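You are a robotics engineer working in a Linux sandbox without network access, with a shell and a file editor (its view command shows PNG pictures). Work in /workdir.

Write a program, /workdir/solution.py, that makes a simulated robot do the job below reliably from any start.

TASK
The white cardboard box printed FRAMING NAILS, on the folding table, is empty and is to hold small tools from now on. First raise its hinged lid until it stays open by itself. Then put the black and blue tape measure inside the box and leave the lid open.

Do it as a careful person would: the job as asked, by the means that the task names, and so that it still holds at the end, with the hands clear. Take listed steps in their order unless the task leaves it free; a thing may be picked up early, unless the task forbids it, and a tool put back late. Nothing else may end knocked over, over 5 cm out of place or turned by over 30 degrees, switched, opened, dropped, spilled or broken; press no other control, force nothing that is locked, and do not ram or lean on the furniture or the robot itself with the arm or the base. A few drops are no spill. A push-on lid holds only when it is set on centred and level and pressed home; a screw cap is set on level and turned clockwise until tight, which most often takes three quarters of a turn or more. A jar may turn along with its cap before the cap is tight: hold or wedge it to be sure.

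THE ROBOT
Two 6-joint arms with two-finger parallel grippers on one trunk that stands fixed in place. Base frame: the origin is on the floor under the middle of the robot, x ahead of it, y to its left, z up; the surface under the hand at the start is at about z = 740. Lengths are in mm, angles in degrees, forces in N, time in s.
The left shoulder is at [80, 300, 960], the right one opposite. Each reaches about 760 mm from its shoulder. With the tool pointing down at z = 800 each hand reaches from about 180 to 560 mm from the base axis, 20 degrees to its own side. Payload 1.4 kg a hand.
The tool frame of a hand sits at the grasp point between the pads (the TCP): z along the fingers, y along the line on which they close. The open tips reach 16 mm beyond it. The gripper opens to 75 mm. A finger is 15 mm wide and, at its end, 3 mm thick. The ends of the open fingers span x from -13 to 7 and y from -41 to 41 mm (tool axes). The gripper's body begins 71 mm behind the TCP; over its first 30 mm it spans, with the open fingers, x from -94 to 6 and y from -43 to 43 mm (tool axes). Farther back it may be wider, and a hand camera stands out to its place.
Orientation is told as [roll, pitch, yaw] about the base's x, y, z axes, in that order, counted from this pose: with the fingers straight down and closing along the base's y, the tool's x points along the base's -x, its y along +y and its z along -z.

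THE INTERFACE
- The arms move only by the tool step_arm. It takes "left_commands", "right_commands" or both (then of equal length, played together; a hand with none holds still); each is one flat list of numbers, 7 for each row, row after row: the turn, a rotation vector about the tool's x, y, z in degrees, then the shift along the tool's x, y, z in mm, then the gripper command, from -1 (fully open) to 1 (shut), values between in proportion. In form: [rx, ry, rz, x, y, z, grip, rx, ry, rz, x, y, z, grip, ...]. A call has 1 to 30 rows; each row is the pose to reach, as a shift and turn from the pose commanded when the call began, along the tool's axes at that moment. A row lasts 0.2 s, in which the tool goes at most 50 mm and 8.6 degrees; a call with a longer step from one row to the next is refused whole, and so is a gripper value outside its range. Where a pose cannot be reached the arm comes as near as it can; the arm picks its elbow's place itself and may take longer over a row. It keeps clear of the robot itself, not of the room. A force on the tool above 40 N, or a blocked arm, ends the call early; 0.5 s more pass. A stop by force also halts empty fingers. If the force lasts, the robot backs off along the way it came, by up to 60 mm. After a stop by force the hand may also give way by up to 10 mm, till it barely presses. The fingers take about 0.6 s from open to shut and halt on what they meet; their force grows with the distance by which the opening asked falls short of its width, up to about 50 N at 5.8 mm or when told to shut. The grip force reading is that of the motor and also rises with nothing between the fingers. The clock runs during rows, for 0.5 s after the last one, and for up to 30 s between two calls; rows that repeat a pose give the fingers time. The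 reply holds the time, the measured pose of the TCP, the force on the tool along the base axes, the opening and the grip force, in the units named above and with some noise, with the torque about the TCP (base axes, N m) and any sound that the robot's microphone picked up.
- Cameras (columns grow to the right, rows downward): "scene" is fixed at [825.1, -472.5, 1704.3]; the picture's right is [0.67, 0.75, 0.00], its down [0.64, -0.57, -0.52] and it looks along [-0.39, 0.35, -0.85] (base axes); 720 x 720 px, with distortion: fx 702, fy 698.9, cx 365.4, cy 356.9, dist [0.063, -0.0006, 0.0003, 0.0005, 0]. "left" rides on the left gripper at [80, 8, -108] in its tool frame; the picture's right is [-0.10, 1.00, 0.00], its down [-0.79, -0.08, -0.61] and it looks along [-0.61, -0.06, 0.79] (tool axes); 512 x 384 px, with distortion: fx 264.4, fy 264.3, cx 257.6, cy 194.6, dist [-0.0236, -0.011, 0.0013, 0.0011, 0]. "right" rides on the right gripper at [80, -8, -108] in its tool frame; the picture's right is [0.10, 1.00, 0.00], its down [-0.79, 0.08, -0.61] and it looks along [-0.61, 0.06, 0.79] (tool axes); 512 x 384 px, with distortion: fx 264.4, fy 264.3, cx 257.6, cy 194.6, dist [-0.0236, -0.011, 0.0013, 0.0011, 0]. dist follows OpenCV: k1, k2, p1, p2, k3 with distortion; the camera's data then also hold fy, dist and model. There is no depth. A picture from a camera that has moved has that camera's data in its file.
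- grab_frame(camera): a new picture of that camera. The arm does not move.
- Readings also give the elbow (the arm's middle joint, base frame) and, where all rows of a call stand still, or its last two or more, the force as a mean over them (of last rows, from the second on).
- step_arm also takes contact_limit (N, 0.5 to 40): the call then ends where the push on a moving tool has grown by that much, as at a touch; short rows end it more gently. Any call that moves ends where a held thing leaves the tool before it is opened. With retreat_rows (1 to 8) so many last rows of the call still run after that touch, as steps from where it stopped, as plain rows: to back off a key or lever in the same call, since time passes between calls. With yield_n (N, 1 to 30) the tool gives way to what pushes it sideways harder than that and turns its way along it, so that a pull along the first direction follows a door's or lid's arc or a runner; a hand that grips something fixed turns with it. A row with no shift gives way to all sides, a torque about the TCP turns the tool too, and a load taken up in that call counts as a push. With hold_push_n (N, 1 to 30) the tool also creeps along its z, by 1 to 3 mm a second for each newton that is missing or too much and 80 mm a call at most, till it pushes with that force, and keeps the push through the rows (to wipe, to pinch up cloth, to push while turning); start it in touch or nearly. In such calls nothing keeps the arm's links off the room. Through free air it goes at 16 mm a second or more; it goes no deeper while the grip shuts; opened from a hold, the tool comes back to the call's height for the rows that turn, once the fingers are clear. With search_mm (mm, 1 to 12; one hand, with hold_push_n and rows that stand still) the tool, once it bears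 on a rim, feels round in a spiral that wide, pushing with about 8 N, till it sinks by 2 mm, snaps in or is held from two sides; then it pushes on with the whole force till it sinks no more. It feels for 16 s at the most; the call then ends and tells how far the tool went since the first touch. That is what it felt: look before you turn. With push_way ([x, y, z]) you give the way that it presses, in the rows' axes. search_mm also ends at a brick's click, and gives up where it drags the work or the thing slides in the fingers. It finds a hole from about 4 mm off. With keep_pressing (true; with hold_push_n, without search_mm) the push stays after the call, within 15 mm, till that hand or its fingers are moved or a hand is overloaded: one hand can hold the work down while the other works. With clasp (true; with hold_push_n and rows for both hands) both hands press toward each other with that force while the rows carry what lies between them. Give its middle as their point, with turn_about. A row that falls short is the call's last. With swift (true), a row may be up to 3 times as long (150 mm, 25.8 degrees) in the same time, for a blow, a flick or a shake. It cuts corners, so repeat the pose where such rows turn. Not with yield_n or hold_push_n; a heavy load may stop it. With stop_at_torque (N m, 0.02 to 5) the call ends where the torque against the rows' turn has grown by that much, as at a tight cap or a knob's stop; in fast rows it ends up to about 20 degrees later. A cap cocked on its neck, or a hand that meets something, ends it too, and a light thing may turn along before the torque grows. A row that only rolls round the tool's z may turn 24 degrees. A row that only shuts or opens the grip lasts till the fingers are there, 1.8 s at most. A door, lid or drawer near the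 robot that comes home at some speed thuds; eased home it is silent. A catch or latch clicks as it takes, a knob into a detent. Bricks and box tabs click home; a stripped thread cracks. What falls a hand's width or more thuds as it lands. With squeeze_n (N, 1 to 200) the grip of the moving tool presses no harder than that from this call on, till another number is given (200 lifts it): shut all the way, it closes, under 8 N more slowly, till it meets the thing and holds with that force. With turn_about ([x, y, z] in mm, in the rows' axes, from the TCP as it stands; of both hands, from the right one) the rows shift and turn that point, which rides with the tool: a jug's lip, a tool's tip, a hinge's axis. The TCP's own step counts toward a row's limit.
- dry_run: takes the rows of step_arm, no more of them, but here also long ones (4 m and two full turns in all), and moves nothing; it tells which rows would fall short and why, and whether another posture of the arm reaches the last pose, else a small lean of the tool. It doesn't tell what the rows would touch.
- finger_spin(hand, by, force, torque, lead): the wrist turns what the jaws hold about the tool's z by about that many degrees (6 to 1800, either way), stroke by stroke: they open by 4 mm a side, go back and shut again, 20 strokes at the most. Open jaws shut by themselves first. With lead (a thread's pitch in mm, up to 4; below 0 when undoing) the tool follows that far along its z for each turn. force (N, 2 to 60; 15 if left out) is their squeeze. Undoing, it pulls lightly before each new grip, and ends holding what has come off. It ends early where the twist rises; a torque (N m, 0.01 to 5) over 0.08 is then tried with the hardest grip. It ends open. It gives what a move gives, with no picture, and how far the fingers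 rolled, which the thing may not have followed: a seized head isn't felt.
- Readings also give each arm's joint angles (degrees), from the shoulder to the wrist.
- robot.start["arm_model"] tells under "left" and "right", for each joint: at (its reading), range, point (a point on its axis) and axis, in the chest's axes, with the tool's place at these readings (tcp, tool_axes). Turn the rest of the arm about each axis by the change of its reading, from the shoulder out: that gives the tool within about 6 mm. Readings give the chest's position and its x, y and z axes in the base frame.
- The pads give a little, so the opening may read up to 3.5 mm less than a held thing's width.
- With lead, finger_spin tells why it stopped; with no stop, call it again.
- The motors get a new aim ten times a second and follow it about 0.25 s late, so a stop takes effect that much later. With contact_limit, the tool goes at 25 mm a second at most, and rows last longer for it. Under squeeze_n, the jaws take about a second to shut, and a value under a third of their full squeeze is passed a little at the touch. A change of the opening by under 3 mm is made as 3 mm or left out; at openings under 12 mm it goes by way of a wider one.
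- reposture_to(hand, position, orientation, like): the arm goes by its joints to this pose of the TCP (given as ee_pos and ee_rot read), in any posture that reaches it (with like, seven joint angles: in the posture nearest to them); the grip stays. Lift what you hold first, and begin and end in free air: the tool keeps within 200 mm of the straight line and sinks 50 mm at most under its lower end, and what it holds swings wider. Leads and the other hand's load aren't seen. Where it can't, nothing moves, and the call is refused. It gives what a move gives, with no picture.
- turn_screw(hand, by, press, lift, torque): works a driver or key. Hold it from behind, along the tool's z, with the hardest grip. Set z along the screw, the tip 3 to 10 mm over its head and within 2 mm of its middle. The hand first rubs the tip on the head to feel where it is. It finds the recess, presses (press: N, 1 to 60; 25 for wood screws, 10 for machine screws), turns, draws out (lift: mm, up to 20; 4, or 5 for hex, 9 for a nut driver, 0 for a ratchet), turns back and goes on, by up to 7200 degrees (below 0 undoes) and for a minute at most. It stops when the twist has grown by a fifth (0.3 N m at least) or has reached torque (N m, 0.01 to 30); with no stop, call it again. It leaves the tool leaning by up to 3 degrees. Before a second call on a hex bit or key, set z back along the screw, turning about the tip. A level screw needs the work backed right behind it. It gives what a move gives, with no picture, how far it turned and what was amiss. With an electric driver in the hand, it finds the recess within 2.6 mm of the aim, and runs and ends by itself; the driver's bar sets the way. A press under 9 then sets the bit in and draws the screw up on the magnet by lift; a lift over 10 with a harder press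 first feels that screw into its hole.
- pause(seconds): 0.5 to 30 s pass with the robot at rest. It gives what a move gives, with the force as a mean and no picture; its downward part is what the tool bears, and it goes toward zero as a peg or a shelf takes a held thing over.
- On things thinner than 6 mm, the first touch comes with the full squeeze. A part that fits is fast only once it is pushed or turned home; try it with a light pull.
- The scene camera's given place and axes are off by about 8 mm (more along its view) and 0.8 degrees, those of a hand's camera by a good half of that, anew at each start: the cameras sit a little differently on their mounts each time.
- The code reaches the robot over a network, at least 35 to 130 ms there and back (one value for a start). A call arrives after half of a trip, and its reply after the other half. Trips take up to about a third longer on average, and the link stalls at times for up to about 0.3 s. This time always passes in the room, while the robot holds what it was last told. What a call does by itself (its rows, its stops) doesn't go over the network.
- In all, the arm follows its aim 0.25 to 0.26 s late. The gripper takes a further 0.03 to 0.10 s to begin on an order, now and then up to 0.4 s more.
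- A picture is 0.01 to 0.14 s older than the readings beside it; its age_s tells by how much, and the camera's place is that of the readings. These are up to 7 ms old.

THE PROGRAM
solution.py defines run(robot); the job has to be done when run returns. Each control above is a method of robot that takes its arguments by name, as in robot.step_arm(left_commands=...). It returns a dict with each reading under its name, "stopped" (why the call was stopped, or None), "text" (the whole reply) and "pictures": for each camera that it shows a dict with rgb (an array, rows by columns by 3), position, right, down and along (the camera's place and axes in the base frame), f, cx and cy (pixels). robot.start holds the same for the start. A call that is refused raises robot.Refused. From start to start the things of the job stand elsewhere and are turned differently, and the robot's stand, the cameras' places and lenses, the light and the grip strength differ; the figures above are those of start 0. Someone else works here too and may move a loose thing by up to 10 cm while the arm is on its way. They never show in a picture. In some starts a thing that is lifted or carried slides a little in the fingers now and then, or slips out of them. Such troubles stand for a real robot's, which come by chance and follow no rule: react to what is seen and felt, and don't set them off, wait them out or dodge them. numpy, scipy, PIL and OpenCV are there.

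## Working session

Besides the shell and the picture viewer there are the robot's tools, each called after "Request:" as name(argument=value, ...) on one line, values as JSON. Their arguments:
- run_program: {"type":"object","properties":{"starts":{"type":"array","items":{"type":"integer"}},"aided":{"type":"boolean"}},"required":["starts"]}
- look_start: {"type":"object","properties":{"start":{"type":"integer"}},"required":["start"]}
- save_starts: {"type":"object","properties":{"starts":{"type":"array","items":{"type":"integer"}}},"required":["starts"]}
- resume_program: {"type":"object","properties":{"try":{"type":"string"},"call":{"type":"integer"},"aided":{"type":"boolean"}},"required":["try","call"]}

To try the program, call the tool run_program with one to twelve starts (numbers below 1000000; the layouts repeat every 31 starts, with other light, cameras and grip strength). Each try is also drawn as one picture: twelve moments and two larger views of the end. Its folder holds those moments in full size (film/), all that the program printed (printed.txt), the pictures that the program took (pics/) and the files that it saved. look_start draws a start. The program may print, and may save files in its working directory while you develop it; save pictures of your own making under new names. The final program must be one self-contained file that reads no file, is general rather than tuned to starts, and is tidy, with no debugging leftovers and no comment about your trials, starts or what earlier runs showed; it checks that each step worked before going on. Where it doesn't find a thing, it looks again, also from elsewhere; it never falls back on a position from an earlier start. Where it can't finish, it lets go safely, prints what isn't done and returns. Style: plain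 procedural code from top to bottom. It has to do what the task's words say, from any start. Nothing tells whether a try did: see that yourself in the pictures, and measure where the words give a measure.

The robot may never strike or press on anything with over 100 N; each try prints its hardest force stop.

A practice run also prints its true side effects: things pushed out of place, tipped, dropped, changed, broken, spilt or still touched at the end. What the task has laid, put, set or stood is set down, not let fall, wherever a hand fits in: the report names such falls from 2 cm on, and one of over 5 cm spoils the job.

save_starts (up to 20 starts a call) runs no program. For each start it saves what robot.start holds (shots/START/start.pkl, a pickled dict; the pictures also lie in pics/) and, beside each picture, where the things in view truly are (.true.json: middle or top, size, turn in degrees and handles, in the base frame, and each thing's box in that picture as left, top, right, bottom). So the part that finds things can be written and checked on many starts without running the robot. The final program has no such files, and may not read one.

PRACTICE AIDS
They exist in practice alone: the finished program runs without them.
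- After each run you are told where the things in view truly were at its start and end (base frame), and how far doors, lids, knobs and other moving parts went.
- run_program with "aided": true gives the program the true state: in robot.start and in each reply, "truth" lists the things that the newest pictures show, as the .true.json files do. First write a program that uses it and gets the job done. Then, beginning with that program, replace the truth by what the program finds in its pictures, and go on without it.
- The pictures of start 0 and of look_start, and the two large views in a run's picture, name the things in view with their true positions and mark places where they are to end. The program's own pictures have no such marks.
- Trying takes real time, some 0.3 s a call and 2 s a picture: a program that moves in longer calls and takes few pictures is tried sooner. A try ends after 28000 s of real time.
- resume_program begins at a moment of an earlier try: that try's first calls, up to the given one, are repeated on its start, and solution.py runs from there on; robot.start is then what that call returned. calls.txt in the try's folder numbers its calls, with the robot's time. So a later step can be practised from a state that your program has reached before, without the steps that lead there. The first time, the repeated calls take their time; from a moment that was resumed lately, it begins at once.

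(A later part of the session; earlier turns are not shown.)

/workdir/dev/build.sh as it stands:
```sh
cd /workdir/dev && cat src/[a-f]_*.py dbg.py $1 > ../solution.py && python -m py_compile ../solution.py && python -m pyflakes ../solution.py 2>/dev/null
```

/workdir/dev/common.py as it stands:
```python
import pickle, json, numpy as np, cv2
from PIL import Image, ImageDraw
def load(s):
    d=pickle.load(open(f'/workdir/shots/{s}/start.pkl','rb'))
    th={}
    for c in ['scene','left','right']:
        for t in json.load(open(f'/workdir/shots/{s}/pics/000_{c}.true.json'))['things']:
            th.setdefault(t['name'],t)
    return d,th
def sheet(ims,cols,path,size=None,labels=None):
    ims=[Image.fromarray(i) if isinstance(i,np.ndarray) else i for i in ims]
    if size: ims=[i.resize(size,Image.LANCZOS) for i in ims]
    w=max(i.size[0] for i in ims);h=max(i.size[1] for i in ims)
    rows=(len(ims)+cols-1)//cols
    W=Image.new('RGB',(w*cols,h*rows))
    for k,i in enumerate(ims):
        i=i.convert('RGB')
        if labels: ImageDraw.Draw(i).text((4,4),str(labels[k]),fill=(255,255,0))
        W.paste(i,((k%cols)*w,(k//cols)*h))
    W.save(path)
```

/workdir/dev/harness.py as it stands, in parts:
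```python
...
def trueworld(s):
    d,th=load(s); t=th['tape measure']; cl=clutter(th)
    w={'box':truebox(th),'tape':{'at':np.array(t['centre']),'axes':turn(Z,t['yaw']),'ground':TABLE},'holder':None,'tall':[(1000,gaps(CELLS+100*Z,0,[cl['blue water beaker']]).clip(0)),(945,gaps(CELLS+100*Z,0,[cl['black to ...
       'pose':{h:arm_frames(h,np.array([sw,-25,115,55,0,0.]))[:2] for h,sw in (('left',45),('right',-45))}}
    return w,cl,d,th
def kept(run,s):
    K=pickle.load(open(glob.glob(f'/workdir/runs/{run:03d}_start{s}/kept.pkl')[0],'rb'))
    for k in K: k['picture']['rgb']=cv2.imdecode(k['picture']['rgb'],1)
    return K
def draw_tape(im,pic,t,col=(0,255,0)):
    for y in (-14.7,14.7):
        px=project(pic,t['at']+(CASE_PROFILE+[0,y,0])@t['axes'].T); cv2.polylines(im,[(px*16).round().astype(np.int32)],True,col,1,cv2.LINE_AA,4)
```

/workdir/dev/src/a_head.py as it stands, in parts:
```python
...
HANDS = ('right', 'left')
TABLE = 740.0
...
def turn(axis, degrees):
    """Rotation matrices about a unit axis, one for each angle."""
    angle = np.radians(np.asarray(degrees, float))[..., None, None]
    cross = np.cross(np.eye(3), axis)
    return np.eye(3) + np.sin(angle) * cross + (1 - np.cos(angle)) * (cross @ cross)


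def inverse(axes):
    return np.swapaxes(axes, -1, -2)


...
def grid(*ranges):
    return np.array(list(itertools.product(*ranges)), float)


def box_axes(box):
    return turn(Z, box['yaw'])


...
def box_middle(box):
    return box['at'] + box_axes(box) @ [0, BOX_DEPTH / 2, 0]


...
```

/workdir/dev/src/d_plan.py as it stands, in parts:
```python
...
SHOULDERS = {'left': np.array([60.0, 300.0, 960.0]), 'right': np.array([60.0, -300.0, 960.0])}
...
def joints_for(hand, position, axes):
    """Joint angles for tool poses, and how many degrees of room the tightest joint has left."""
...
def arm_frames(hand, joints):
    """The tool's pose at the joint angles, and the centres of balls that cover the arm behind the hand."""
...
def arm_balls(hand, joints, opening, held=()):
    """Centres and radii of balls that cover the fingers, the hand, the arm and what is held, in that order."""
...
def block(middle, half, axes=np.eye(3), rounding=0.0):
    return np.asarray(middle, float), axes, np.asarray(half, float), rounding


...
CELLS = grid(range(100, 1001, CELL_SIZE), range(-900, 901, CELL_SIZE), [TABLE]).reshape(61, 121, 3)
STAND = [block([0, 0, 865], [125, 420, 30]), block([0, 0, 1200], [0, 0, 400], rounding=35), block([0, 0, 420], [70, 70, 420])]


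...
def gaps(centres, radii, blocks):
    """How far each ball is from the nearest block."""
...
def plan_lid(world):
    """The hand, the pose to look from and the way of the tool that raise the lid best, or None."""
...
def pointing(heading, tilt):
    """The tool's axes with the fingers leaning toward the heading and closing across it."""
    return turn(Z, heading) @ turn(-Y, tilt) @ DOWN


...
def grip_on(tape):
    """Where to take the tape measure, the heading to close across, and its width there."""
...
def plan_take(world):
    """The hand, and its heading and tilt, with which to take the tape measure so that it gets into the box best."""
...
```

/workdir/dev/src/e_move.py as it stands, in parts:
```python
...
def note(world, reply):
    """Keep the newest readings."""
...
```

```bash
cd /workdir && sed -n 20,48p runs/012_start47/calls.txt | cut -c1-330; cd dev; cat > t8.py <<'EOF'
from harness import *
import sys
run,s=int(sys.argv[1]),int(sys.argv[2]); K=kept(run,s); idx=[int(a) for a in sys.argv[3:]]
for i,k in enumerate(K[:25]): print(i,k['camera'],k['time'],end=' | ')
ims=[]
for i in idx:
    k=K[i]; im=k['picture']['rgb'][...,::-1].copy(); t=k['truth'].get('tape measure')
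    if t: draw_tape(im,k['picture'],{'at':np.array(t['centre']),'axes':turn(Z,t['yaw'])},(0,0,255))
    ims.append(cv2.resize(im,(768,576)))
if ims:
    while len(ims)%2: ims.append(ims[0]*0)
    cv2.imwrite('z.png',np.vstack([np.hstack(ims[i:i+2]) for i in range(0,len(ims),2)]))
EOF
python t8.py 12 47; echo; python t8.py 12 50
```

```text
20 31.6 s step_arm
21 32.4 s step_arm
22 38.9 s step_arm
23 39.9 s step_arm
24 45.5 s step_arm
25 45.6 s grab_frame
26 54.4 s step_arm
27 54.4 s grab_frame
28 56.8 s step_arm
29 56.8 s grab_frame
30 59.4 s step_arm
31 60.2 s step_arm
32 61.0 s step_arm
33 61.7 s step_arm
34 63.5 s step_arm
35 65.4 s step_arm
36 65.5 s grab_frame
37 67.7 s step_arm
38 67.8 s grab_frame
39 70.1 s step_arm
40 70.8 s step_arm
41 71.6 s step_arm
42 72.4 s step_arm
43 74.0 s step_arm
44 75.8 s step_arm
45 75.8 s grab_frame
46 78.0 s step_arm
47 78.0 s grab_frame
48 81.1 s step_arm
0 right 0 | 1 right 0 | 2 left 0 | 3 left 0 | 4 scene 0 | 5 left 0 | 6 scene 0 | 7 scene 0 | 8 scene 0 | 9 left 0 | 10 left 0 | 11 left 63.5 | 12 left 63.5 | 13 left 74.0 | 14 left 74.0 | 15 left 85.2 | 16 left 85.2 | 17 scene 85.2 | 18 left 85.2 | 19 left 85.2 | 20 left 118.5 | 21 scene 118.5 | 22 left 118.5 | 23 left 118.5 | 24 left 118.5 | 
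0 right 0 | 1 right 0 | 2 left 0 | 3 left 0 | 4 scene 0 | 5 right 0 | 6 scene 0 | 7 scene 0 | 8 scene 0 | 9 left 0 | 10 scene 0 | 11 left 0 | 12 left 0 | 13 scene 0 | 14 left 0 | 15 left 0 | 16 scene 0 | 17 left 0 | 18 scene 0 | 19 left 0 | 20 scene 0 | 21 left 0 | 22 scene 0 | 23 left 0 | 24 scene 0 | 
```

```bash
cd /workdir/dev; python t8.py 12 47 9 10 11 12 >/dev/null; cp z.png z1.png; python t8.py 12 50 9 11 12 8 > /dev/null; python - <<'EOF'
from harness import *
K=kept(12,47)
for i in (9,10,11,12):
    p,R=K[i]['picture']['poses']['left']; j,room=joints_for('left',p,R); print(p.round(),j.round(),room.round(1))
EOF
```

```text
[227. 318. 887.] [ -1. -21. 142.  58.  -7.  87.] 29.6
[224. 308. 852.] [ -4. -18. 149.  48.  -7.  81.] 26.2
[220. 323. 897.] [  1. -23. 141.  62.  -7.  86.] 26.3
[214. 316. 855.] [ -2. -21. 150.  52.  -7.  91.] 25.3
```

View /workdir/dev/z1.png

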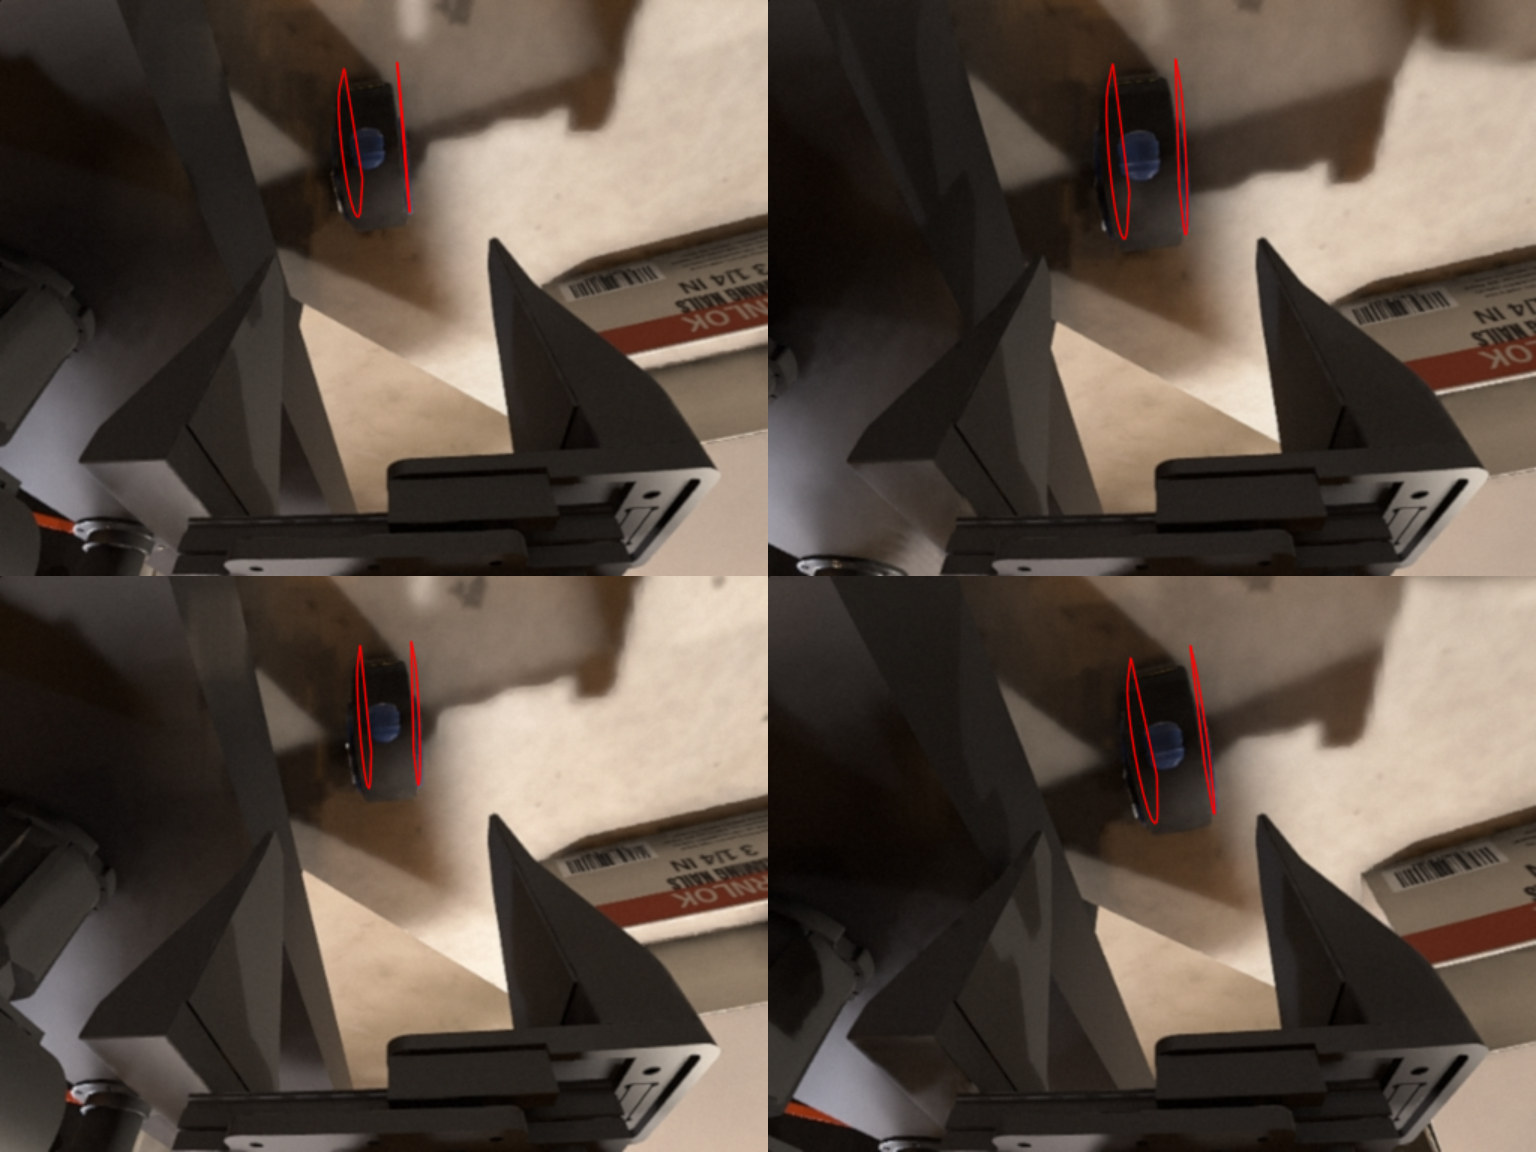

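View /workdir/dev/z.png

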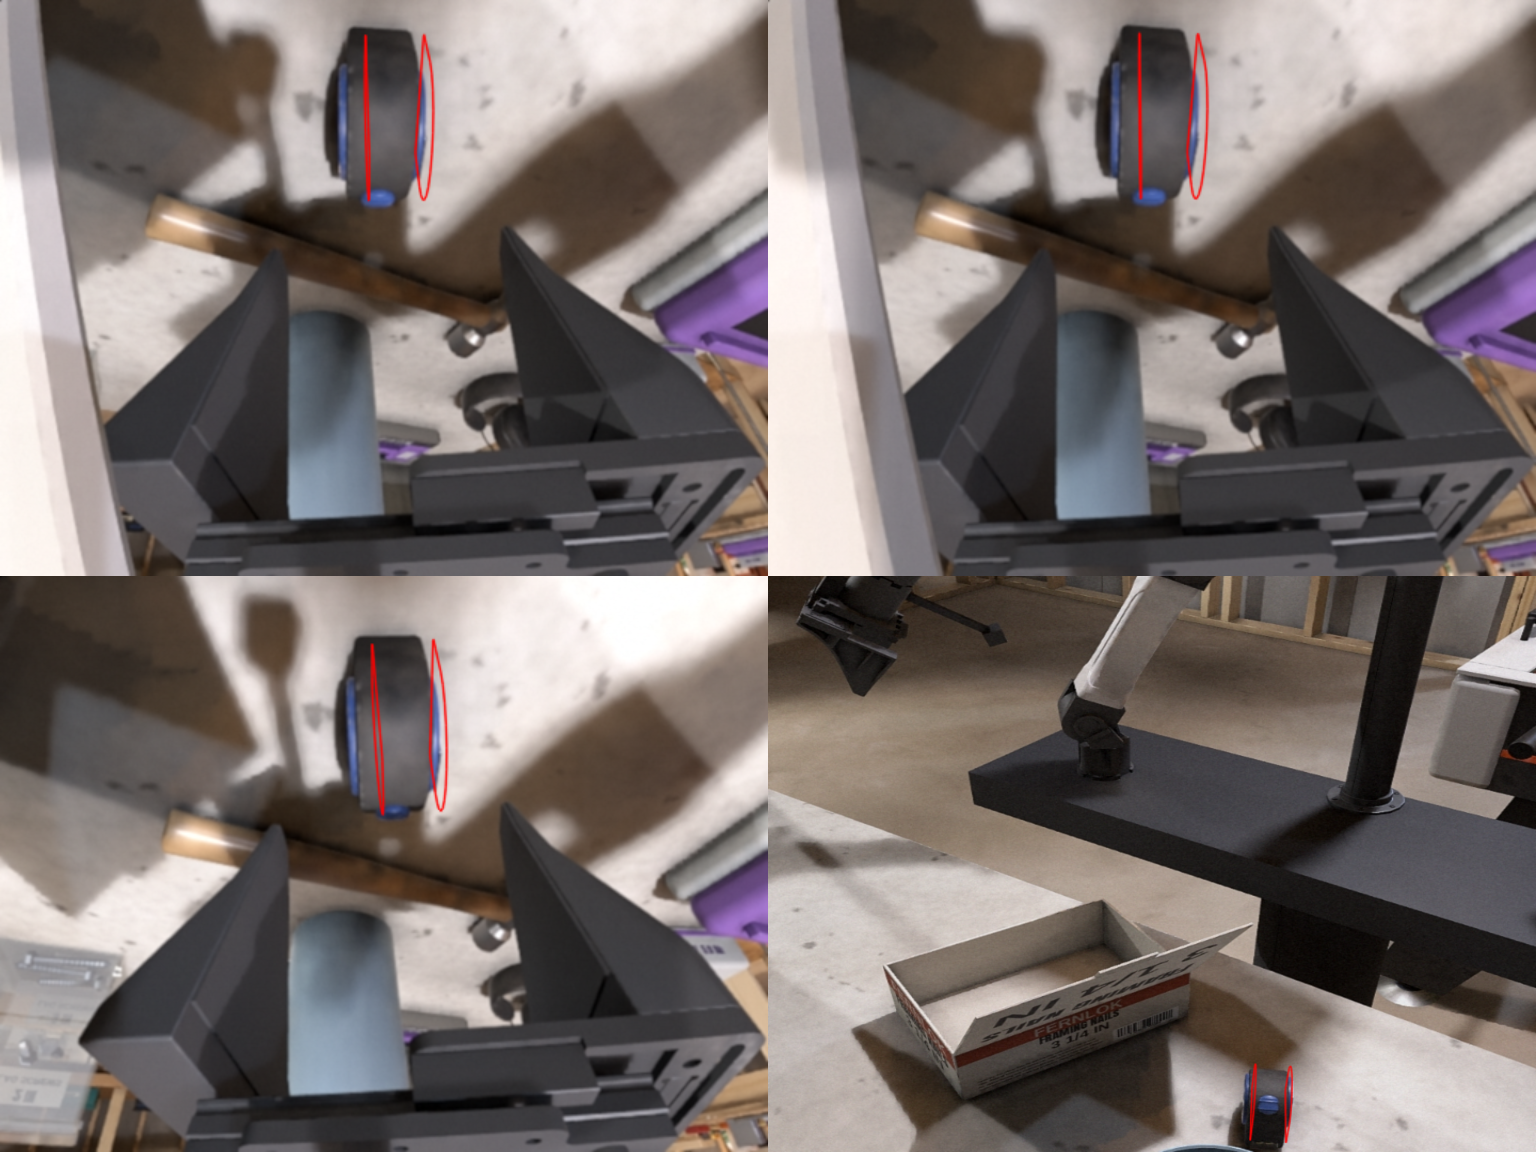

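```bash
cd /workdir/dev; cat > x_dry.py <<'EOF'

def run(robot):
    world = {'robot': robot, 'pose': {}, 'opening': {}, 'lead': {h: np.zeros(6) for h in HANDS}, 'holder': None}
    r = note(world, robot.pause(seconds=0.5))
    hand = 'left'
    p, R = world['pose'][hand]
    print(p, r['left_joint angles'])
    for goal, A in (([221, 312, 790], R), ([221, 312, 780], R), ([241, 312, 786], R), ([261, 312, 786], R)):
        rows = [[0, 0, 0, *((np.array(goal) - p) @ R * k / 6), -1] for k in range(1, 7)]
        print(goal, joints_for(hand, np.array(goal, float), R)[0].round(), robot.dry_run(left_commands=np.ravel(rows).tolist())['text'])
    goal = [221, 312, 790]
    rows = [[0, 0, 0, *((np.array(goal) - p) @ R * k / 6), -1] for k in range(1, 7)]
    print(robot.step_arm(left_commands=np.ravel(rows).tolist())['text'])
EOF
sh build.sh x_dry.py
```

```text
(no output)
```

Request:
resume_program(try="012_start47", call=29)

```text
start 47: the program ran to its end; ended at 60 s after 6 calls; force stops 0; side effects: none; picture: runs/013_start47/film.png
truly, at the start (base frame, mm): framing nail box lid middle [484.0, 139.0, 826.0], turned to -0.0 degrees (shut 0.0, open 125.0); tape measure middle [224.0, 311.0, 773.0], turned 93.0 degrees; framing nail box middle [484.0, 138.0, 782.0], turned -165.0 degrees; blue water beaker middle [343.0, 612.0, 870.0], turned 135.0 degrees; two-inch lag screw middle [621.0, 571.0, 831.0], turned 49.0 degrees; three-inch lag screw middle [620.0, 548.0, 750.0], turned 141.0 degrees; hammer middle [279.0, 520.0, 756.0], turned 139.0 degrees; short lag screw tub middle [651.0, 573.0, 856.0], turned 132.0 degrees; two-inch lag screw middle [649.0, 565.0, 831.0], turned -136.0 degrees; short lag screw tub lid middle [654.0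, 576.0, 897.0], turned to -0.0 degrees (shut 0.0, open 115.0); long lag screw tub lid middle [653.0, 576.0, 816.0], turned to -0.0 degrees (shut 0.0, open 115.0); three-inch lag screw middle [648.0, 560.0, 750.0], turned -37.0 degrees; long lag screw tub middle [651.0, 573.0, 775.0], turned 139.0 degrees; three-inch lag screw middle [661.0, 591.0, 750.0], turned -20.0 degrees; contractor bag box middle [774.0, 484.0, 800.0], turned 135.0 degrees
truly, at the end (base frame, mm): framing nail box lid middle [517.0, 19.0, 895.0], turned to 120.2 degrees (shut 0.0, open 125.0); tape measure middle [224.0, 311.0, 773.0], turned 93.0 degrees; framing nail box inside top [486.0, 137.0, 743.0], turned -165.0 degrees; hammer middle [279.0, 520.0, 756.0], turned 139.0 degrees; framing nail box middle [486.0, 137.0, 782.0], turned -165.0 degrees; blue water beaker middle [343.0, 612.0, 870.0], turned 135.0 degrees
truly, parts that move: framing nail box lid turns from 0 (shut) to 125 (open) degrees: -0 at the start, -0 to 120.2 on the way, 120.2 at the end; short lag screw tub lid turns from 0 (shut) to 115 (open) degrees: -0 at the start, -0 to -0 on the way, -0 at the end; long lag screw tub lid turns from 0 (shut) to 115 (open) degrees: -0 at the start, -0 to -0 on the way, -0 at the end; black tool case lid turns from 0 (shut) to 115 (open) degrees: -0 at the start, -0 to -0 on the way, -0 at the end
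[223.5 308.2 851.7] [4.7, -17.9, 0.0, 148.8, 47.6, 82.6, -80.6]
[221, 312, 790] [ -3.  -6. 158.  27.  -7.  82.] left hand would fall short: row 4, 5, 6 (row 4: the arm would meet the robot's body; short by 10.0 mm and 0.0 degrees; no clear posture reaches the last pose from here; it does with the tool turned by [-1.0, 15.0, -2.0] degrees about the base axes)
[221, 312, 780] [ -3.  -3. 159.  23.  -7.  82.] left hand would fall short: row 3, 4, 5, 6 (row 3: the arm would meet the robot's body; short by 5.0 mm and 0.0 degrees; no clear posture reaches the last pose from here; it does with the tool turned by [-1.0, 15.0, -2.0] degrees about the base axes)
[241, 312, 786] [ -3.  -0. 154.  25.  -7.  83.] every row is in reach
[261, 312, 786] [ -2.   4. 150.  25.  -8.  83.] every row is in reach
time: 59.5
left_ee_pos: [222.8, 308.9, 820.6]
left_ee_rot: [0.1, -7.5, -85.3]
left_force: [0.9, -0.5, 1.8]
left_ft_torque: [-0.02, 0.06, 0.03]
left_opening: 74.9
left_grip_force: 0.2
left_joint angles: [4.5, -12.6, 0.0, 153.6, 37.8, 82.6, -80.7]
left_elbow: [22.1, 303.2, 1218.0]
left hand out of reach, approached as far as the arm can: row 4 (row 4: the arm would meet the robot's body; short by 11.0 mm and 0.0 degrees)
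right_ee_pos: [243.7, -481.7, 1041.4]
right_ee_rot: [-0.2, -35.6, -44.6]
right_force: [-0.2, -0.4, -0.7]
right_ft_torque: [0.04, 0.02, 0.0]
right_opening: 74.9
right_grip_force: 0.2
right_joint angles: [-44.5, -24.6, 0.0, 114.1, 55.0, 90.3, 0.1]
right_elbow: [-4.1, -237.0, 1199.9]
left joints allow a turn about the tool's z of: [0.0, -80.0]
chest position: [0.1, 0.0, 960.1]
chest axes: [[1.0, 0.0, 0.0], [0.0, 1.0, 0.0], [0.0, 0.0, 1.0]]
```

```bash
cd /workdir/dev; cat > x_dry.py <<'EOF'

def run(robot):
    world = {'robot': robot, 'pose': {}, 'opening': {}, 'lead': {h: np.zeros(6) for h in HANDS}, 'holder': None}
    r = note(world, robot.start)
    rng = np.random.default_rng(1); out = []
    for hand in HANDS:
        sg = np.sign(SHOULDERS[hand][1])
        p, R = world['pose'][hand]
        n = 0
        while n < 220:
            goal = np.array([rng.uniform(150, 300), sg * rng.uniform(-80, 480), rng.uniform(760, 900)])
            A = pointing(rng.uniform(0, 360), rng.uniform(-45, 45))
            j, room = joints_for(hand, goal, A)
            if room < 5: continue
            c, rad = arm_balls(hand, j, 75)
            g = gaps(c, rad, STAND).min()
            if not -5 < g < 90: continue
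            n += 1
            j0 = joints_for(hand, p, R)[0]
            mid = joints_for(hand, goal + [120, 0, 100], A)
            js = np.vstack([np.linspace(j0, mid[0], 6)[1:]])
            P, AX, _ = arm_frames(hand, js)
            P = np.vstack([P, [goal + [60, 0, 40]], [goal]]); AX = np.concatenate([AX, [A, A]])
            rows = np.c_[Rotation.from_matrix(R.T @ AX).as_rotvec(degrees=True), (P - p) @ R, -np.ones(len(P))]
            try:
                t = robot.dry_run(**{hand + '_commands': rows.ravel().tolist()})['text']
            except robot.Refused as e:
                t = 'REF ' + str(e)
            out.append((hand, j, t))
    pickle.dump(out, open('dry.pkl', 'wb'))
EOF
sh build.sh x_dry.py
```

```text
(no output)
```

Request:
run_program(starts=[47], aided=true)

```text
start 47: the program ran to its end; ended at 27 s after 440 calls; force stops 0; side effects: none; picture: runs/014_start47/film.png
truly, at the start (base frame, mm): framing nail box lid middle [484.0, 139.0, 826.0], turned to -0.0 degrees (shut 0.0, open 125.0); tape measure middle [224.0, 311.0, 773.0], turned 93.0 degrees; framing nail box middle [484.0, 138.0, 782.0], turned -165.0 degrees; blue water beaker middle [343.0, 612.0, 870.0], turned 135.0 degrees; two-inch lag screw middle [621.0, 571.0, 831.0], turned 49.0 degrees; three-inch lag screw middle [620.0, 548.0, 750.0], turned 141.0 degrees; hammer middle [279.0, 520.0, 756.0], turned 139.0 degrees; short lag screw tub middle [651.0, 573.0, 856.0], turned 132.0 degrees; two-inch lag screw middle [649.0, 565.0, 831.0], turned -136.0 degrees; short lag screw tub lid middle [654.0, 576.0, 897.0], turned to -0.0 degrees (shut 0.0, open 115.0); long lag screw tub lid middle [653.0, 576.0, 816.0], turned to -0.0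 degrees (shut 0.0, open 115.0); three-inch lag screw middle [648.0, 560.0, 750.0], turned -37.0 degrees; long lag screw tub middle [651.0, 573.0, 775.0], turned 139.0 degrees; three-inch lag screw middle [661.0, 591.0, 750.0], turned -20.0 degrees; contractor bag box middle [774.0, 484.0, 800.0], turned 135.0 degrees
truly, at the end (base frame, mm): framing nail box lid middle [484.0, 139.0, 826.0], turned to -0.0 degrees (shut 0.0, open 125.0); tape measure middle [224.0, 311.0, 773.0], turned 93.0 degrees; framing nail box middle [484.0, 138.0, 782.0], turned -165.0 degrees; blue water beaker middle [343.0, 612.0, 870.0], turned 135.0 degrees; two-inch lag screw middle [621.0, 571.0, 831.0], turned 49.0 degrees; three-inch lag screw middle [620.0, 548.0, 750.0], turned 141.0 degrees; hammer middle [279.0, 520.0, 756.0], turned 139.0 degrees; short lag screw tub middle [651.0, 573.0, 856.0], turned 132.0 degrees; two-inch lag screw middle [649.0, 565.0, 831.0], turned -136.0 degrees; short lag screw tub lid middle [654.0, 576.0, 897.0], turned to -0.0 degrees (shut 0.0, open 115.0); long lag screw tub lid middle [653.0, 576.0, 816.0], turned to -0.0 degrees (shut 0.0, open 115.0); three-inch lag screw middle [648.0, 560.0, 750.0], turned -37.0 degrees; long lag screw tub middle [651.0, 573.0, 775.0], turned 139.0 degrees; three-inch lag screw middle [661.0, 591.0, 750.0], turned -20.0 degrees; contractor bag box middle [774.0, 484.0, 800.0], turned 135.0 degrees
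truly, parts that move: framing nail box lid turns from 0 (shut) to 125 (open) degrees: -0 at the start, -0 to -0 on the way, -0 at the end; short lag screw tub lid turns from 0 (shut) to 115 (open) degrees: -0 at the start, -0 to -0 on the way, -0 at the end; long lag screw tub lid turns from 0 (shut) to 115 (open) degrees: -0 at the start, -0 to -0 on the way, -0 at the end
```

```bash
cd /workdir/dev; cat > t9.py <<'EOF'
from harness import *
import re,collections
D=pickle.load(open('/workdir/runs/014_start47/dry.pkl','rb'))
print(collections.Counter(re.sub(r'[-\d.]+','#',t)[:110] for _,_,t in D).most_common(12))
rows=[]
for hand,j,t in D:
    if t.startswith('REF'): continue
    m=re.search(r'fall short: row ([\d, ]+)',t)
    bad=bool(m) and '7' in m.group(1)
    if m and 'body' not in t: continue
    c,rad=arm_balls(hand,j,75); g=gaps(c,rad,STAND)
    # gap to own shoulder column
    sh=gaps(c,rad,[block(SHOULDERS[hand]-[0,0,30],[0,0,30],rounding=45)])
    rows.append((bad,g.min(),g.argmin(),sh.min(),sh.argmin(),j[2],j[3],j[4],j[5],g[:18].min(),g[18:25].min(),g[25:30].min(),g[30:32].min()))
rows=np.array(rows); np.set_printoptions(suppress=True,linewidth=200)
print(len(rows),rows[:,0].sum())
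for lo in range(-5,90,5):
    m=(rows[:,1]>=lo)&(rows[:,1]<lo+5); print(lo,m.sum(),rows[m,0].sum())
b=rows[rows[:,0]>0]; print(b[np.argsort(-b[:,1])][:45].round())
EOF
python t9.py
```

```text
[('every row is in reach', 265), ("left hand would fall short: row # (row #: the arm would meet the robot's body; short by # mm and # degrees; no", 51), ("right hand would fall short: row # (row #: the arm would meet the robot's body; short by # mm and # degrees; n", 40), ('left hand would fall short: row #, # (row #: joint # at its end (# is at the shoulder); short by # mm and # de', 15), ('right hand would fall short: row #, # (row #: joint # at its end (# is at the shoulder); short by # mm and # d', 12), ('right hand would fall short: row # (row #: joint # at its end (# is at the shoulder); short by # mm and # degr', 10), ('right hand would fall short: row #, #, # (row #: joint # at its end (# is at the shoulder); short by # mm and ', 9), ('left hand would fall short: row #, #, #, # (row #: joint # at its end (# is at the shoulder); short by # mm an', 9), ('left hand would fall short: row #, #, # (row #: joint # at its end (# is at the shoulder); short by # mm and #', 9), ('right hand would fall short: row #, #, #, # (row #: joint # at its end (# is at the shoulder); short by # mm a', 7), ('left hand would fall short: row # (row #: joint # at its end (# is at the shoulder); short by # mm and # degre', 7), ("right hand would fall short: row #, # (row #: the arm would meet the robot's body; short by # mm and # degrees", 3)]
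360 95.0
-5 19 12.0
0 18 11.0
5 18 12.0
10 24 15.0
15 31 16.0
20 24 12.0
25 19 5.0
30 26 6.0
35 21 3.0
40 23 1.0
45 17 1.0
50 17 1.0
55 23 0.0
60 19 0.0
65 12 0.0
70 11 0.0
75 14 0.0
80 15 0.0
85 9 0.0
[[   1.   53.   29.  -15.   29.  147.   42.   -2.    4.   87.   99.   53.  198.]
 [   1.   45.   29.   11.   29.  144.   39.    3.  -12.   96.  101.   45.  191.]
 [   1.   40.   24.  191.   36.   80.   54.   22.   69.   47.   40.  113.   54.]
 [   1.   39.    8.  119.    6.  147.   18.   -6.  -76.   39.   52.  117.  100.]
 [   1.   36.   11.  111.   15.  132.   43.   33.   47.   36.   67.   72.  164.]
 [   1.   35.    4.  -49.   29.  152.   49.    0.   -0.   35.   46.   53.  155.]
 [   1.   33.   29.   86.   15.  139.   39.   21.   40.   34.   59.   33.  152.]
 [   1.   32.   11.   79.   29.  140.   49.   -1.   46.   32.   52.   69.  150.]
 [   1.   32.   13.   58.   15.  145.   47.    6.   43.   32.   50.   59.  162.]
 [   1.   31.   13.   55.   29.  134.   49.   12.   20.   31.   59.   56.  151.]
 [   1.   31.    7.   91.    6.  142.   32.  -26.  -54.   31.   39.   87.   94.]
 [   1.   30.   29.   80.   29.  156.    0.   13.  -36.   99.  107.   30.  114.]
 [   1.   28.   29.   83.   29.  147.   35.   -9.   49.   29.   30.   28.  136.]
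 [   1.   28.    9.  184.   36.  103.   55.    8.   85.   28.   61.   70.  154.]
 [   1.   27.   15.  177.   29.  113.   47.   -3.  -41.   27.   40.   41.  125.]
 [   1.   26.   29.   91.   29.  150.    3.   12.  -32.  132.  126.   26.  129.]
 [   1.   25.   29.  171.   35.  124.   43.    7.  -89.   27.   42.   25.  126.]
 [   1.   25.    4.   87.    8.  144.   43.  -23.  -84.   25.   57.  108.  170.]
 [   1.   25.   29.   73.   29.  146.    3.    2.   -4.  106.  105.   25.  116.]
 [   1.   24.    6.   80.   29.  120.   55.   -4.   -5.   24.   35.   25.  106.]
 [   1.   24.   13.    5.   29.  144.   42.    6.   12.   24.   46.   24.  146.]
 [   1.   23.    0.    2.   29.  141.   53.   -2.   -6.   23.   52.   65.  164.]
 [   1.   23.   13.   70.   29.  135.   38.    7.   25.   23.   36.   33.  123.]
 [   1.   23.   15.   78.   29.  140.   23.   -6.   21.   23.   44.   38.  139.]
 [   1.   22.   15.  113.   17.  142.   33.   13.  111.   22.   48.   82.  149.]
 [   1.   22.   21.  117.   15.  139.   29.   21.   59.   28.   22.   82.   55.]
 [   1.   22.    6.   68.    6.  145.   44.  -10.  -68.   22.   46.   80.  160.]
 [   1.   21.   15.   39.   29.  145.   39.    1.   29.   21.   43.   46.  143.]
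 [   1.   20.   24.  191.   36.   80.   54.   27.   73.   36.   20.   96.   28.]
 [   1.   20.    6.   35.   29.  145.   32.   -0.  -21.   20.   41.   25.  127.]
 [   1.   20.    8.  145.   29.  133.   22.   12.  -42.   20.   40.   91.  128.]
 [   1.   19.   29.   35.   29.  133.   46.   -3.   -4.   41.   57.   19.  155.]
 [   1.   19.   15.   54.   15.  144.   42.   21.   37.   19.   45.   70.  128.]
 [   1.   19.    7.   52.    6.  150.   48.   36. -102.   19.   46.  100.  151.]
 [   1.   18.   15.  -34.   29.  158.   48.   -2.   15.   18.   27.   35.  134.]
 [   1.   18.   15.   48.   15.  148.   40.   30.   48.   18.   44.   81.  129.]
 [   1.   18.    7.  102.   29.  136.   37.  -10.  -40.   18.   34.   79.   87.]
 [   1.   18.   10.  128.   15.  127.   47.   34.   52.   18.   58.   67.  162.]
 [   1.   17.    6.   48.    8.  153.   38.   14. -111.   17.   38.   49.  123.]
 [   1.   17.   18.   68.   29.  155.    9.    9.  -40.   18.   17.   32.   77.]
 [   1.   16.   24.  189.   36.   96.   42.  -39.  -88.   42.   16.   90.   20.]
 [   1.   16.    8.  186.   36.  110.   26.   14.  -49.   16.   38.  109.  117.]
 [   1.   16.    1.  141.    6.  125.   47.  -27.  -54.   16.   51.   58.  154.]
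 [   1.   16.    8.  129.    6.  138.   29.   -3.  -58.   16.   35.   99.  104.]
 [   1.   15.   13.   24.   29.  153.   52.   -9.   43.   15.   43.   46.  156.]]
```

```bash
cd /workdir/dev; cat >> t9.py <<'EOF'
from scipy.optimize import differential_evolution
J=[];H=[];B=[]
for hand,j,t in D:
    m=re.search(r'fall short: row ([\d, ]+)',t)
    if t.startswith('REF') or (m and 'body' not in t): continue
    J.append(j);H.append(hand);B.append(bool(m) and '7' in m.group(1))
J.append(np.array([-3,-12,154,37,-7,82.]));H.append('left');B.append(True)
B=np.array(B); F=[arm_frames(h,j) for h,j in zip(H,J)]
P=np.array([f[0] for f in F]);A=np.array([f[1] for f in F]);ARM=np.array([f[2] for f in F]); SG=np.array([1 if h=='left' else -1 for h in H])
def gapf(v):
    # stand: front x, top z, bottom z, half y ; balls
    fx,top,bot,hy=v[:4]
    st=[block([0,0,(top+bot)/2],[fx,hy,(top-bot)/2])]+STAND[1:]
    pts=np.array([[v[4],0,v[5]],[v[6],0,v[7]]]); sh=np.linspace(0,1,6)[:,None]
    line=pts[0]*(1-sh)+pts[1]*sh; rad=v[8]*(1-sh[:,0])+v[9]*sh[:,0]
    tool=np.vstack([line,[[v[10],0,v[11]]]]); rad=np.r_[rad,v[12]]
    c=P[:,None]+tool@inverse(A)
    return gaps(c,rad,st).min(1)
def loss(v):
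    g=gapf(v); return np.logaddexp(0,np.where(B,g,-g)/3).mean()
r=differential_evolution(loss,[(124,126),(880,960),(700,850),(380,500),(-60,20),(-40,30),(-60,20),(-200,-60),(20,120),(20,120),(60,110),(-140,-90),(20,100)],maxiter=250,popsize=12,seed=0,tol=1e-4)
print(r.x.round(),r.fun); g=gapf(r.x); print('bad with g>0',np.sort(g[B])[::-1][:10].round(),'good with g<0',np.sort(g[~B])[:10].round(), g[-1])
EOF
python t9.py | tail -3
```

```text
 [   1.   15.   13.   24.   29.  153.   52.   -9.   43.   15.   43.   46.  156.]]
[ 126.  880.  735.  393.   20.  -22.  -18.  -90.   41.  102.   60. -140.   55.] 0.3314737622135066
bad with g>0 [38. 34. 18. 16. 16. 15. 14. 12. 12. 10.] good with g<0 [-16. -15.  -9.  -9.  -8.  -5.  -5.  -5.  -4.  -3.] -1.1115848893488192
```

```bash
cd /workdir/dev; sed -i '/^r=differential_evolution/,$d' t9.py; sed -i 's/^print(coll.*//; s/^for lo in range(-5,90,5):/for lo in []:/; s/^b=rows.*//' t9.py; cat >> t9.py <<'EOF'
im=np.full((900,1500,3),255,np.uint8)
for p,b,s in zip(P,B,SG):
    col=(0,0,255) if b else (0,160,0)
    cv2.circle(im,(int((p[0]-140)*4),int((910-p[2])*5)),5,col,-1)
    cv2.circle(im,(int(750+(p[0]-140)*4),int((500-p[1]*s)*1.5)),5,col,-1)
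cv2.imwrite('z.png',im)
# best single tool point + threshold
best=[]
for x in range(-120,121,10):
  for z in range(-260,41,10):
    c=(P+A@[x,0,z])[:,None]
    g=gaps(c,np.zeros(1),STAND)[:,0]
    th=np.sort(g[~B])[1]; best.append(((g[B]<th).sum(),x,z,th.round()))
print(B.sum(),sorted(best)[::-1][:10])
EOF
python t9.py | tail -3
```

```text
360 95.0
96 [(np.int64(37), 0, -60, np.float64(67.0)), (np.int64(34), -20, -130, np.float64(91.0)), (np.int64(32), 10, -70, np.float64(61.0)), (np.int64(31), -10, -60, np.float64(70.0)), (np.int64(31), -20, -120, np.float64(86.0)), (np.int64(30), 10, -60, np.float64(58.0)), (np.int64(30), 0, -70, np.float64(67.0)), (np.int64(30), -10, -70, np.float64(71.0)), (np.int64(29), -20, -140, np.float64(94.0)), (np.int64(28), 10, -50, np.float64(55.0))]
```

View /workdir/dev/z.png

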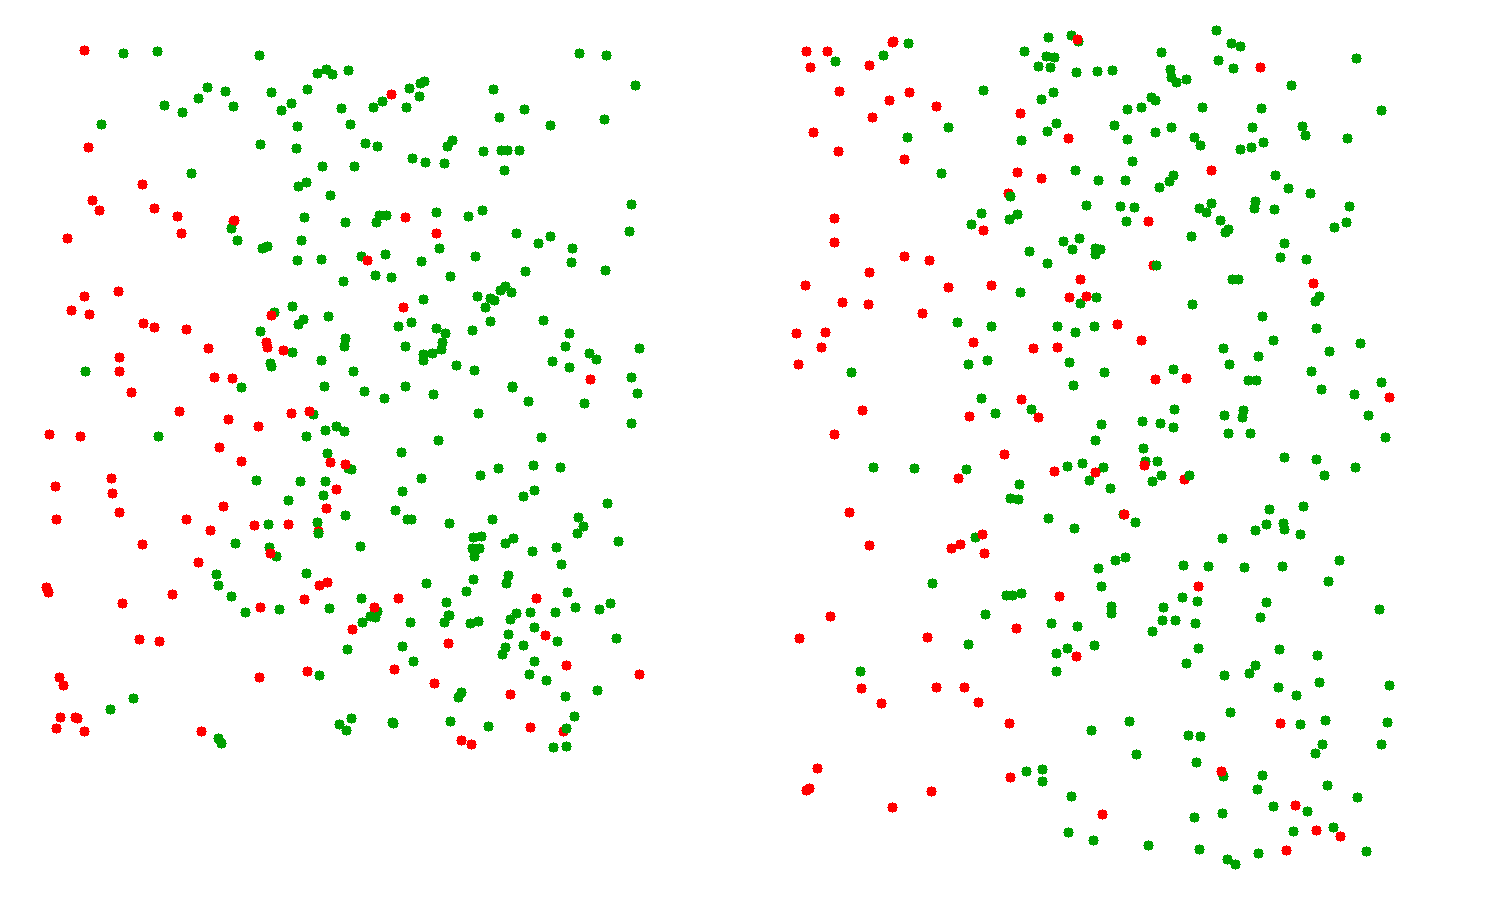

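```bash
cd /workdir/dev; sed -i '/^im=np.full/,$d' t9.py; cat >> t9.py <<'EOF'
CC=np.array([arm_balls(h,j,75)[0] for h,j in zip(H,J)]); RAD=arm_balls('left',J[0],75)[1]
SH=np.array([SHOULDERS[h] for h in H])
def gapf(v):
    fx,top,bot,hy=v[:4]
    st=[block([0,0,(top+bot)/2],[fx,hy,(top-bot)/2])]+STAND[1:]
    rad=RAD.copy(); rad[25:30]+=v[4]; rad[30:]+=v[5]; rad[18:25]+=v[6]
    g=gaps(CC,rad,st).min(1)
    g2=gaps(CC[:,:32]-SH[:,None],rad[:32],[block([0,0,-30],[0,0,30],rounding=v[7])]).min(1)
    return np.minimum(g,g2)
def loss(v):
    g=gapf(v); return np.logaddexp(0,np.where(B,g,-g)/3).mean()
r=differential_evolution(loss,[(100,190),(840,960),(700,880),(380,520),(-30,30),(-30,30),(-30,30),(0,90)],maxiter=120,popsize=10,seed=0,tol=1e-4)
print(r.x.round(),r.fun); g=gapf(r.x); print('bad with g>0',np.sort(g[B])[::-1][:10].round(),'good with g<0',np.sort(g[~B])[:10].round(), g[-1])
EOF
python t9.py | tail -2
```

```text
[160. 854. 797. 441.  -7.  -8.   7.  60.] 0.09221496084591785
bad with g>0 [ 3.  2.  2.  2.  2.  2.  1.  1. -0. -0.] good with g<0 [-3. -2. -1. -0. -0.  0.  0.  1.  1.  1.] -1.9921124165713007
```

```bash
cd /workdir/dev; python - <<'EOF'
p='src/d_plan.py'; s=open(p).read()
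s=s.replace("""STAND = [block([0, 0, 865], [125, 420, 30]), block([0, 0, 1200], [0, 0, 400], rounding=35), block([0, 0, 420], [70, 70, 420])]
""","""STAND = [block([0, 0, 826], [158, 440, 29]), block([0, 0, 1200], [0, 0, 400], rounding=35), block([0, 0, 420], [70, 70, 420]),
         *(block(shoulder - 55 * Z, [0, 0, 55], rounding=58) for shoulder in SHOULDERS.values())]
""")
open(p,'w').write(s)
EOF
cat > t10.py <<'EOF'
from harness import *
import sys
exec(open('dbg.py').read())
for s in range(31):
    w,cl,d,th=trueworld(s); w['parked']=dict(w['pose'])
    body=block(box_middle(w['box']),[118,81,90],box_axes(w['box']))
    bare=grid(range(280,480,45),range(-200,281,60),[TABLE]); w['bare']=bare[gaps(bare+40*Z,0,[body])>70]
    pl=plan_lid(w); p0=plan_take(w)
    w['box']['lid']=119; p=plan_take(w)
    ax=pointing(p['heading'],p['tilt']); j,room=joints_for(p['hand'],grip_on(w['tape'])[0],ax); c,r=arm_balls(p['hand'],j,75); g=gaps(c,r,STAND)
    print(s,w['tape']['at'].round(),'lid',pl and (pl['hand'][0],round(pl['cost'],1),np.round(pl['dbg'])),'take %s %.1f/%.1f h%.0f t%.0f'%(p['hand'][0],p['cost'],p0['cost'],p['heading'],p['tilt']),p['inside'],'stand %.0f ball %d'%(g.min(),g.argmin()))
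EOF
python t10.py
```

```text
0 [433.  71. 773.] lid ('r', np.float64(19.0), array([ 1., 10., 19., 12.,  1.])) take r 1.6/1.6 h0 t22 True stand 121 ball 29
1 [378. 191. 773.] lid ('r', np.float64(2.1), array([ 0., 15., 52., 28.,  1.])) take r 4.4/4.4 h10 t38 True stand 53 ball 29
2 [447. 116. 773.] lid ('r', np.float64(2.0), array([ 1., 18., 32., 38.,  1.])) take r 1.2/1.2 h30 t30 True stand 145 ball 29
3 [241.  88. 773.] lid ('r', np.float64(2.8), array([ 1., 45., 19., 41.,  1.])) take r 2.7/2.7 h74 t8 True stand 16 ball 6
4 [397. 203. 773.] lid ('r', np.float64(1.6), array([ 0., 14., 36., 38.,  1.])) take r 3.4/3.4 h26 t38 True stand 84 ball 29
5 [448.  91. 773.] lid ('r', np.float64(1.9), array([ 1., 21., 40., 40.,  1.])) take l 4.5/4.4 h-37 t8 False stand 178 ball 36
6 [390. 203. 773.] lid ('r', np.float64(3.8), array([ 0., 11., 17., 29.,  1.])) take r 4.2/4.2 h49 t38 True stand 113 ball 29
7 [406. 123. 773.] lid ('r', np.float64(2.1), array([ 1., 27., 38., 32.,  1.])) take r 1.2/1.2 h85 t30 True stand 174 ball 36
8 [344.   1. 773.] lid ('r', np.float64(2.6), array([ 1., 20., 19., 45.,  1.])) take r 1.4/1.4 h66 t15 True stand 116 ball 29
9 [ 367. -102.  773.] lid ('r', np.float64(3.0), array([ 1., 12., 19., 37.,  1.])) take r 1.2/1.2 h37 t15 True stand 92 ball 29
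10 [296. 138. 773.] lid ('r', np.float64(2.7), array([ 1., 20., 19., 45.,  1.])) take r 1.6/1.6 h127 t15 True stand 43 ball 8
11 [431. 134. 773.] lid ('l', np.float64(4.2), array([ 1., 12., 24., 19.,  1.])) take r 2.4/2.4 h43 t30 True stand 147 ball 29
12 [342.   9. 773.] lid ('r', np.float64(3.5), array([ 0., 38., 17., 29.,  1.])) take r 0.8/0.8 h314 t22 True stand 70 ball 29
13 [343.  59. 773.] lid ('r', np.float64(1.6), array([ 0., 34., 46., 44.,  1.])) take r 7.1/4.6 h88 t0 True stand 116 ball 6
14 [303. 141. 773.] lid ('r', np.float64(1.6), array([ 0., 39., 46., 44.,  1.])) take r 0.8/0.8 h129 t22 True stand 56 ball 8
15 [397. -94. 773.] lid ('r', np.float64(2.8), array([ 1., 15., 44., 24.,  1.])) take r 0.8/0.8 h101 t22 True stand 161 ball 8
16 [224. 311. 773.] lid ('l', np.float64(1.6), array([ 1., 39., 45., 42.,  1.])) take l 9.4/9.4 h297 t-15 False stand 13 ball 15
17 [439. 174. 773.] lid ('r', np.float64(2.7), array([ 1., 50., 19., 45.,  1.])) take r 3.7/3.7 h71 t38 True stand 174 ball 36
18 [372. 211. 773.] lid ('l', np.float64(2.7), array([ 1., 18., 19., 45.,  1.])) take l 1.2/1.2 h20 t15 True stand 81 ball 29
19 [438. 155. 773.] lid ('r', np.float64(1.6), array([ 1., 40., 43., 42.,  1.])) take l 3.0/3.2 h29 t15 True stand 153 ball 29
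20 [455. 136. 773.] lid ('r', np.float64(2.7), array([ 1., 54., 19., 45.,  1.])) take r 2.5/2.5 h58 t30 True stand 180 ball 36
21 [659. 164. 773.] lid ('l', np.float64(2.0), array([ 0., 14., 48., 33.,  1.])) take l 7.8/7.8 h10 t38 True stand 181 ball 36
22 [232. 232. 773.] lid ('l', np.float64(1.6), array([ 0., 33., 46., 44.,  1.])) take l 3.7/3.7 h60 t8 True stand 12 ball 6
23 [436. 313. 773.] lid ('l', np.float64(4.5), array([ 0., 18., 15., 21.,  1.])) take l 6.3/6.3 h-82 t0 False stand 174 ball 36
24 [432.  16. 773.] lid ('r', np.float64(2.6), array([ 1., 17., 41., 29.,  1.])) take r 1.5/1.5 h-11 t30 True stand 113 ball 29
25 [305.   9. 773.] lid ('r', np.float64(1.8), array([ 1., 40., 44., 43.,  1.])) take r 1.8/1.8 h22 t8 True stand 38 ball 29
26 [416. 153. 773.] lid ('l', np.float64(3.5), array([ 0., 21., 17., 29.,  1.])) take l 3.8/3.8 h-12 t30 True stand 98 ball 29
27 [260.  -3. 773.] lid ('r', np.float64(1.5), array([ 1., 15., 45., 42.,  1.])) take r 1.7/1.7 h-55 t0 True stand 47 ball 15
28 [435.  98. 773.] lid ('l', np.float64(2.5), array([ 0., 13., 38., 23.,  1.])) take r 1.0/0.9 h33 t22 True stand 144 ball 29
29 [440. 182. 773.] lid ('r', np.float64(2.8), array([ 1., 17., 41., 22.,  1.])) take l 2.7/2.7 h-10 t30 True stand 121 ball 29
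30 [355. 162. 773.] lid ('r', np.float64(1.5), array([ 1., 28., 43., 42.,  1.])) take r 0.9/0.9 h74 t22 True stand 126 ball 6
```

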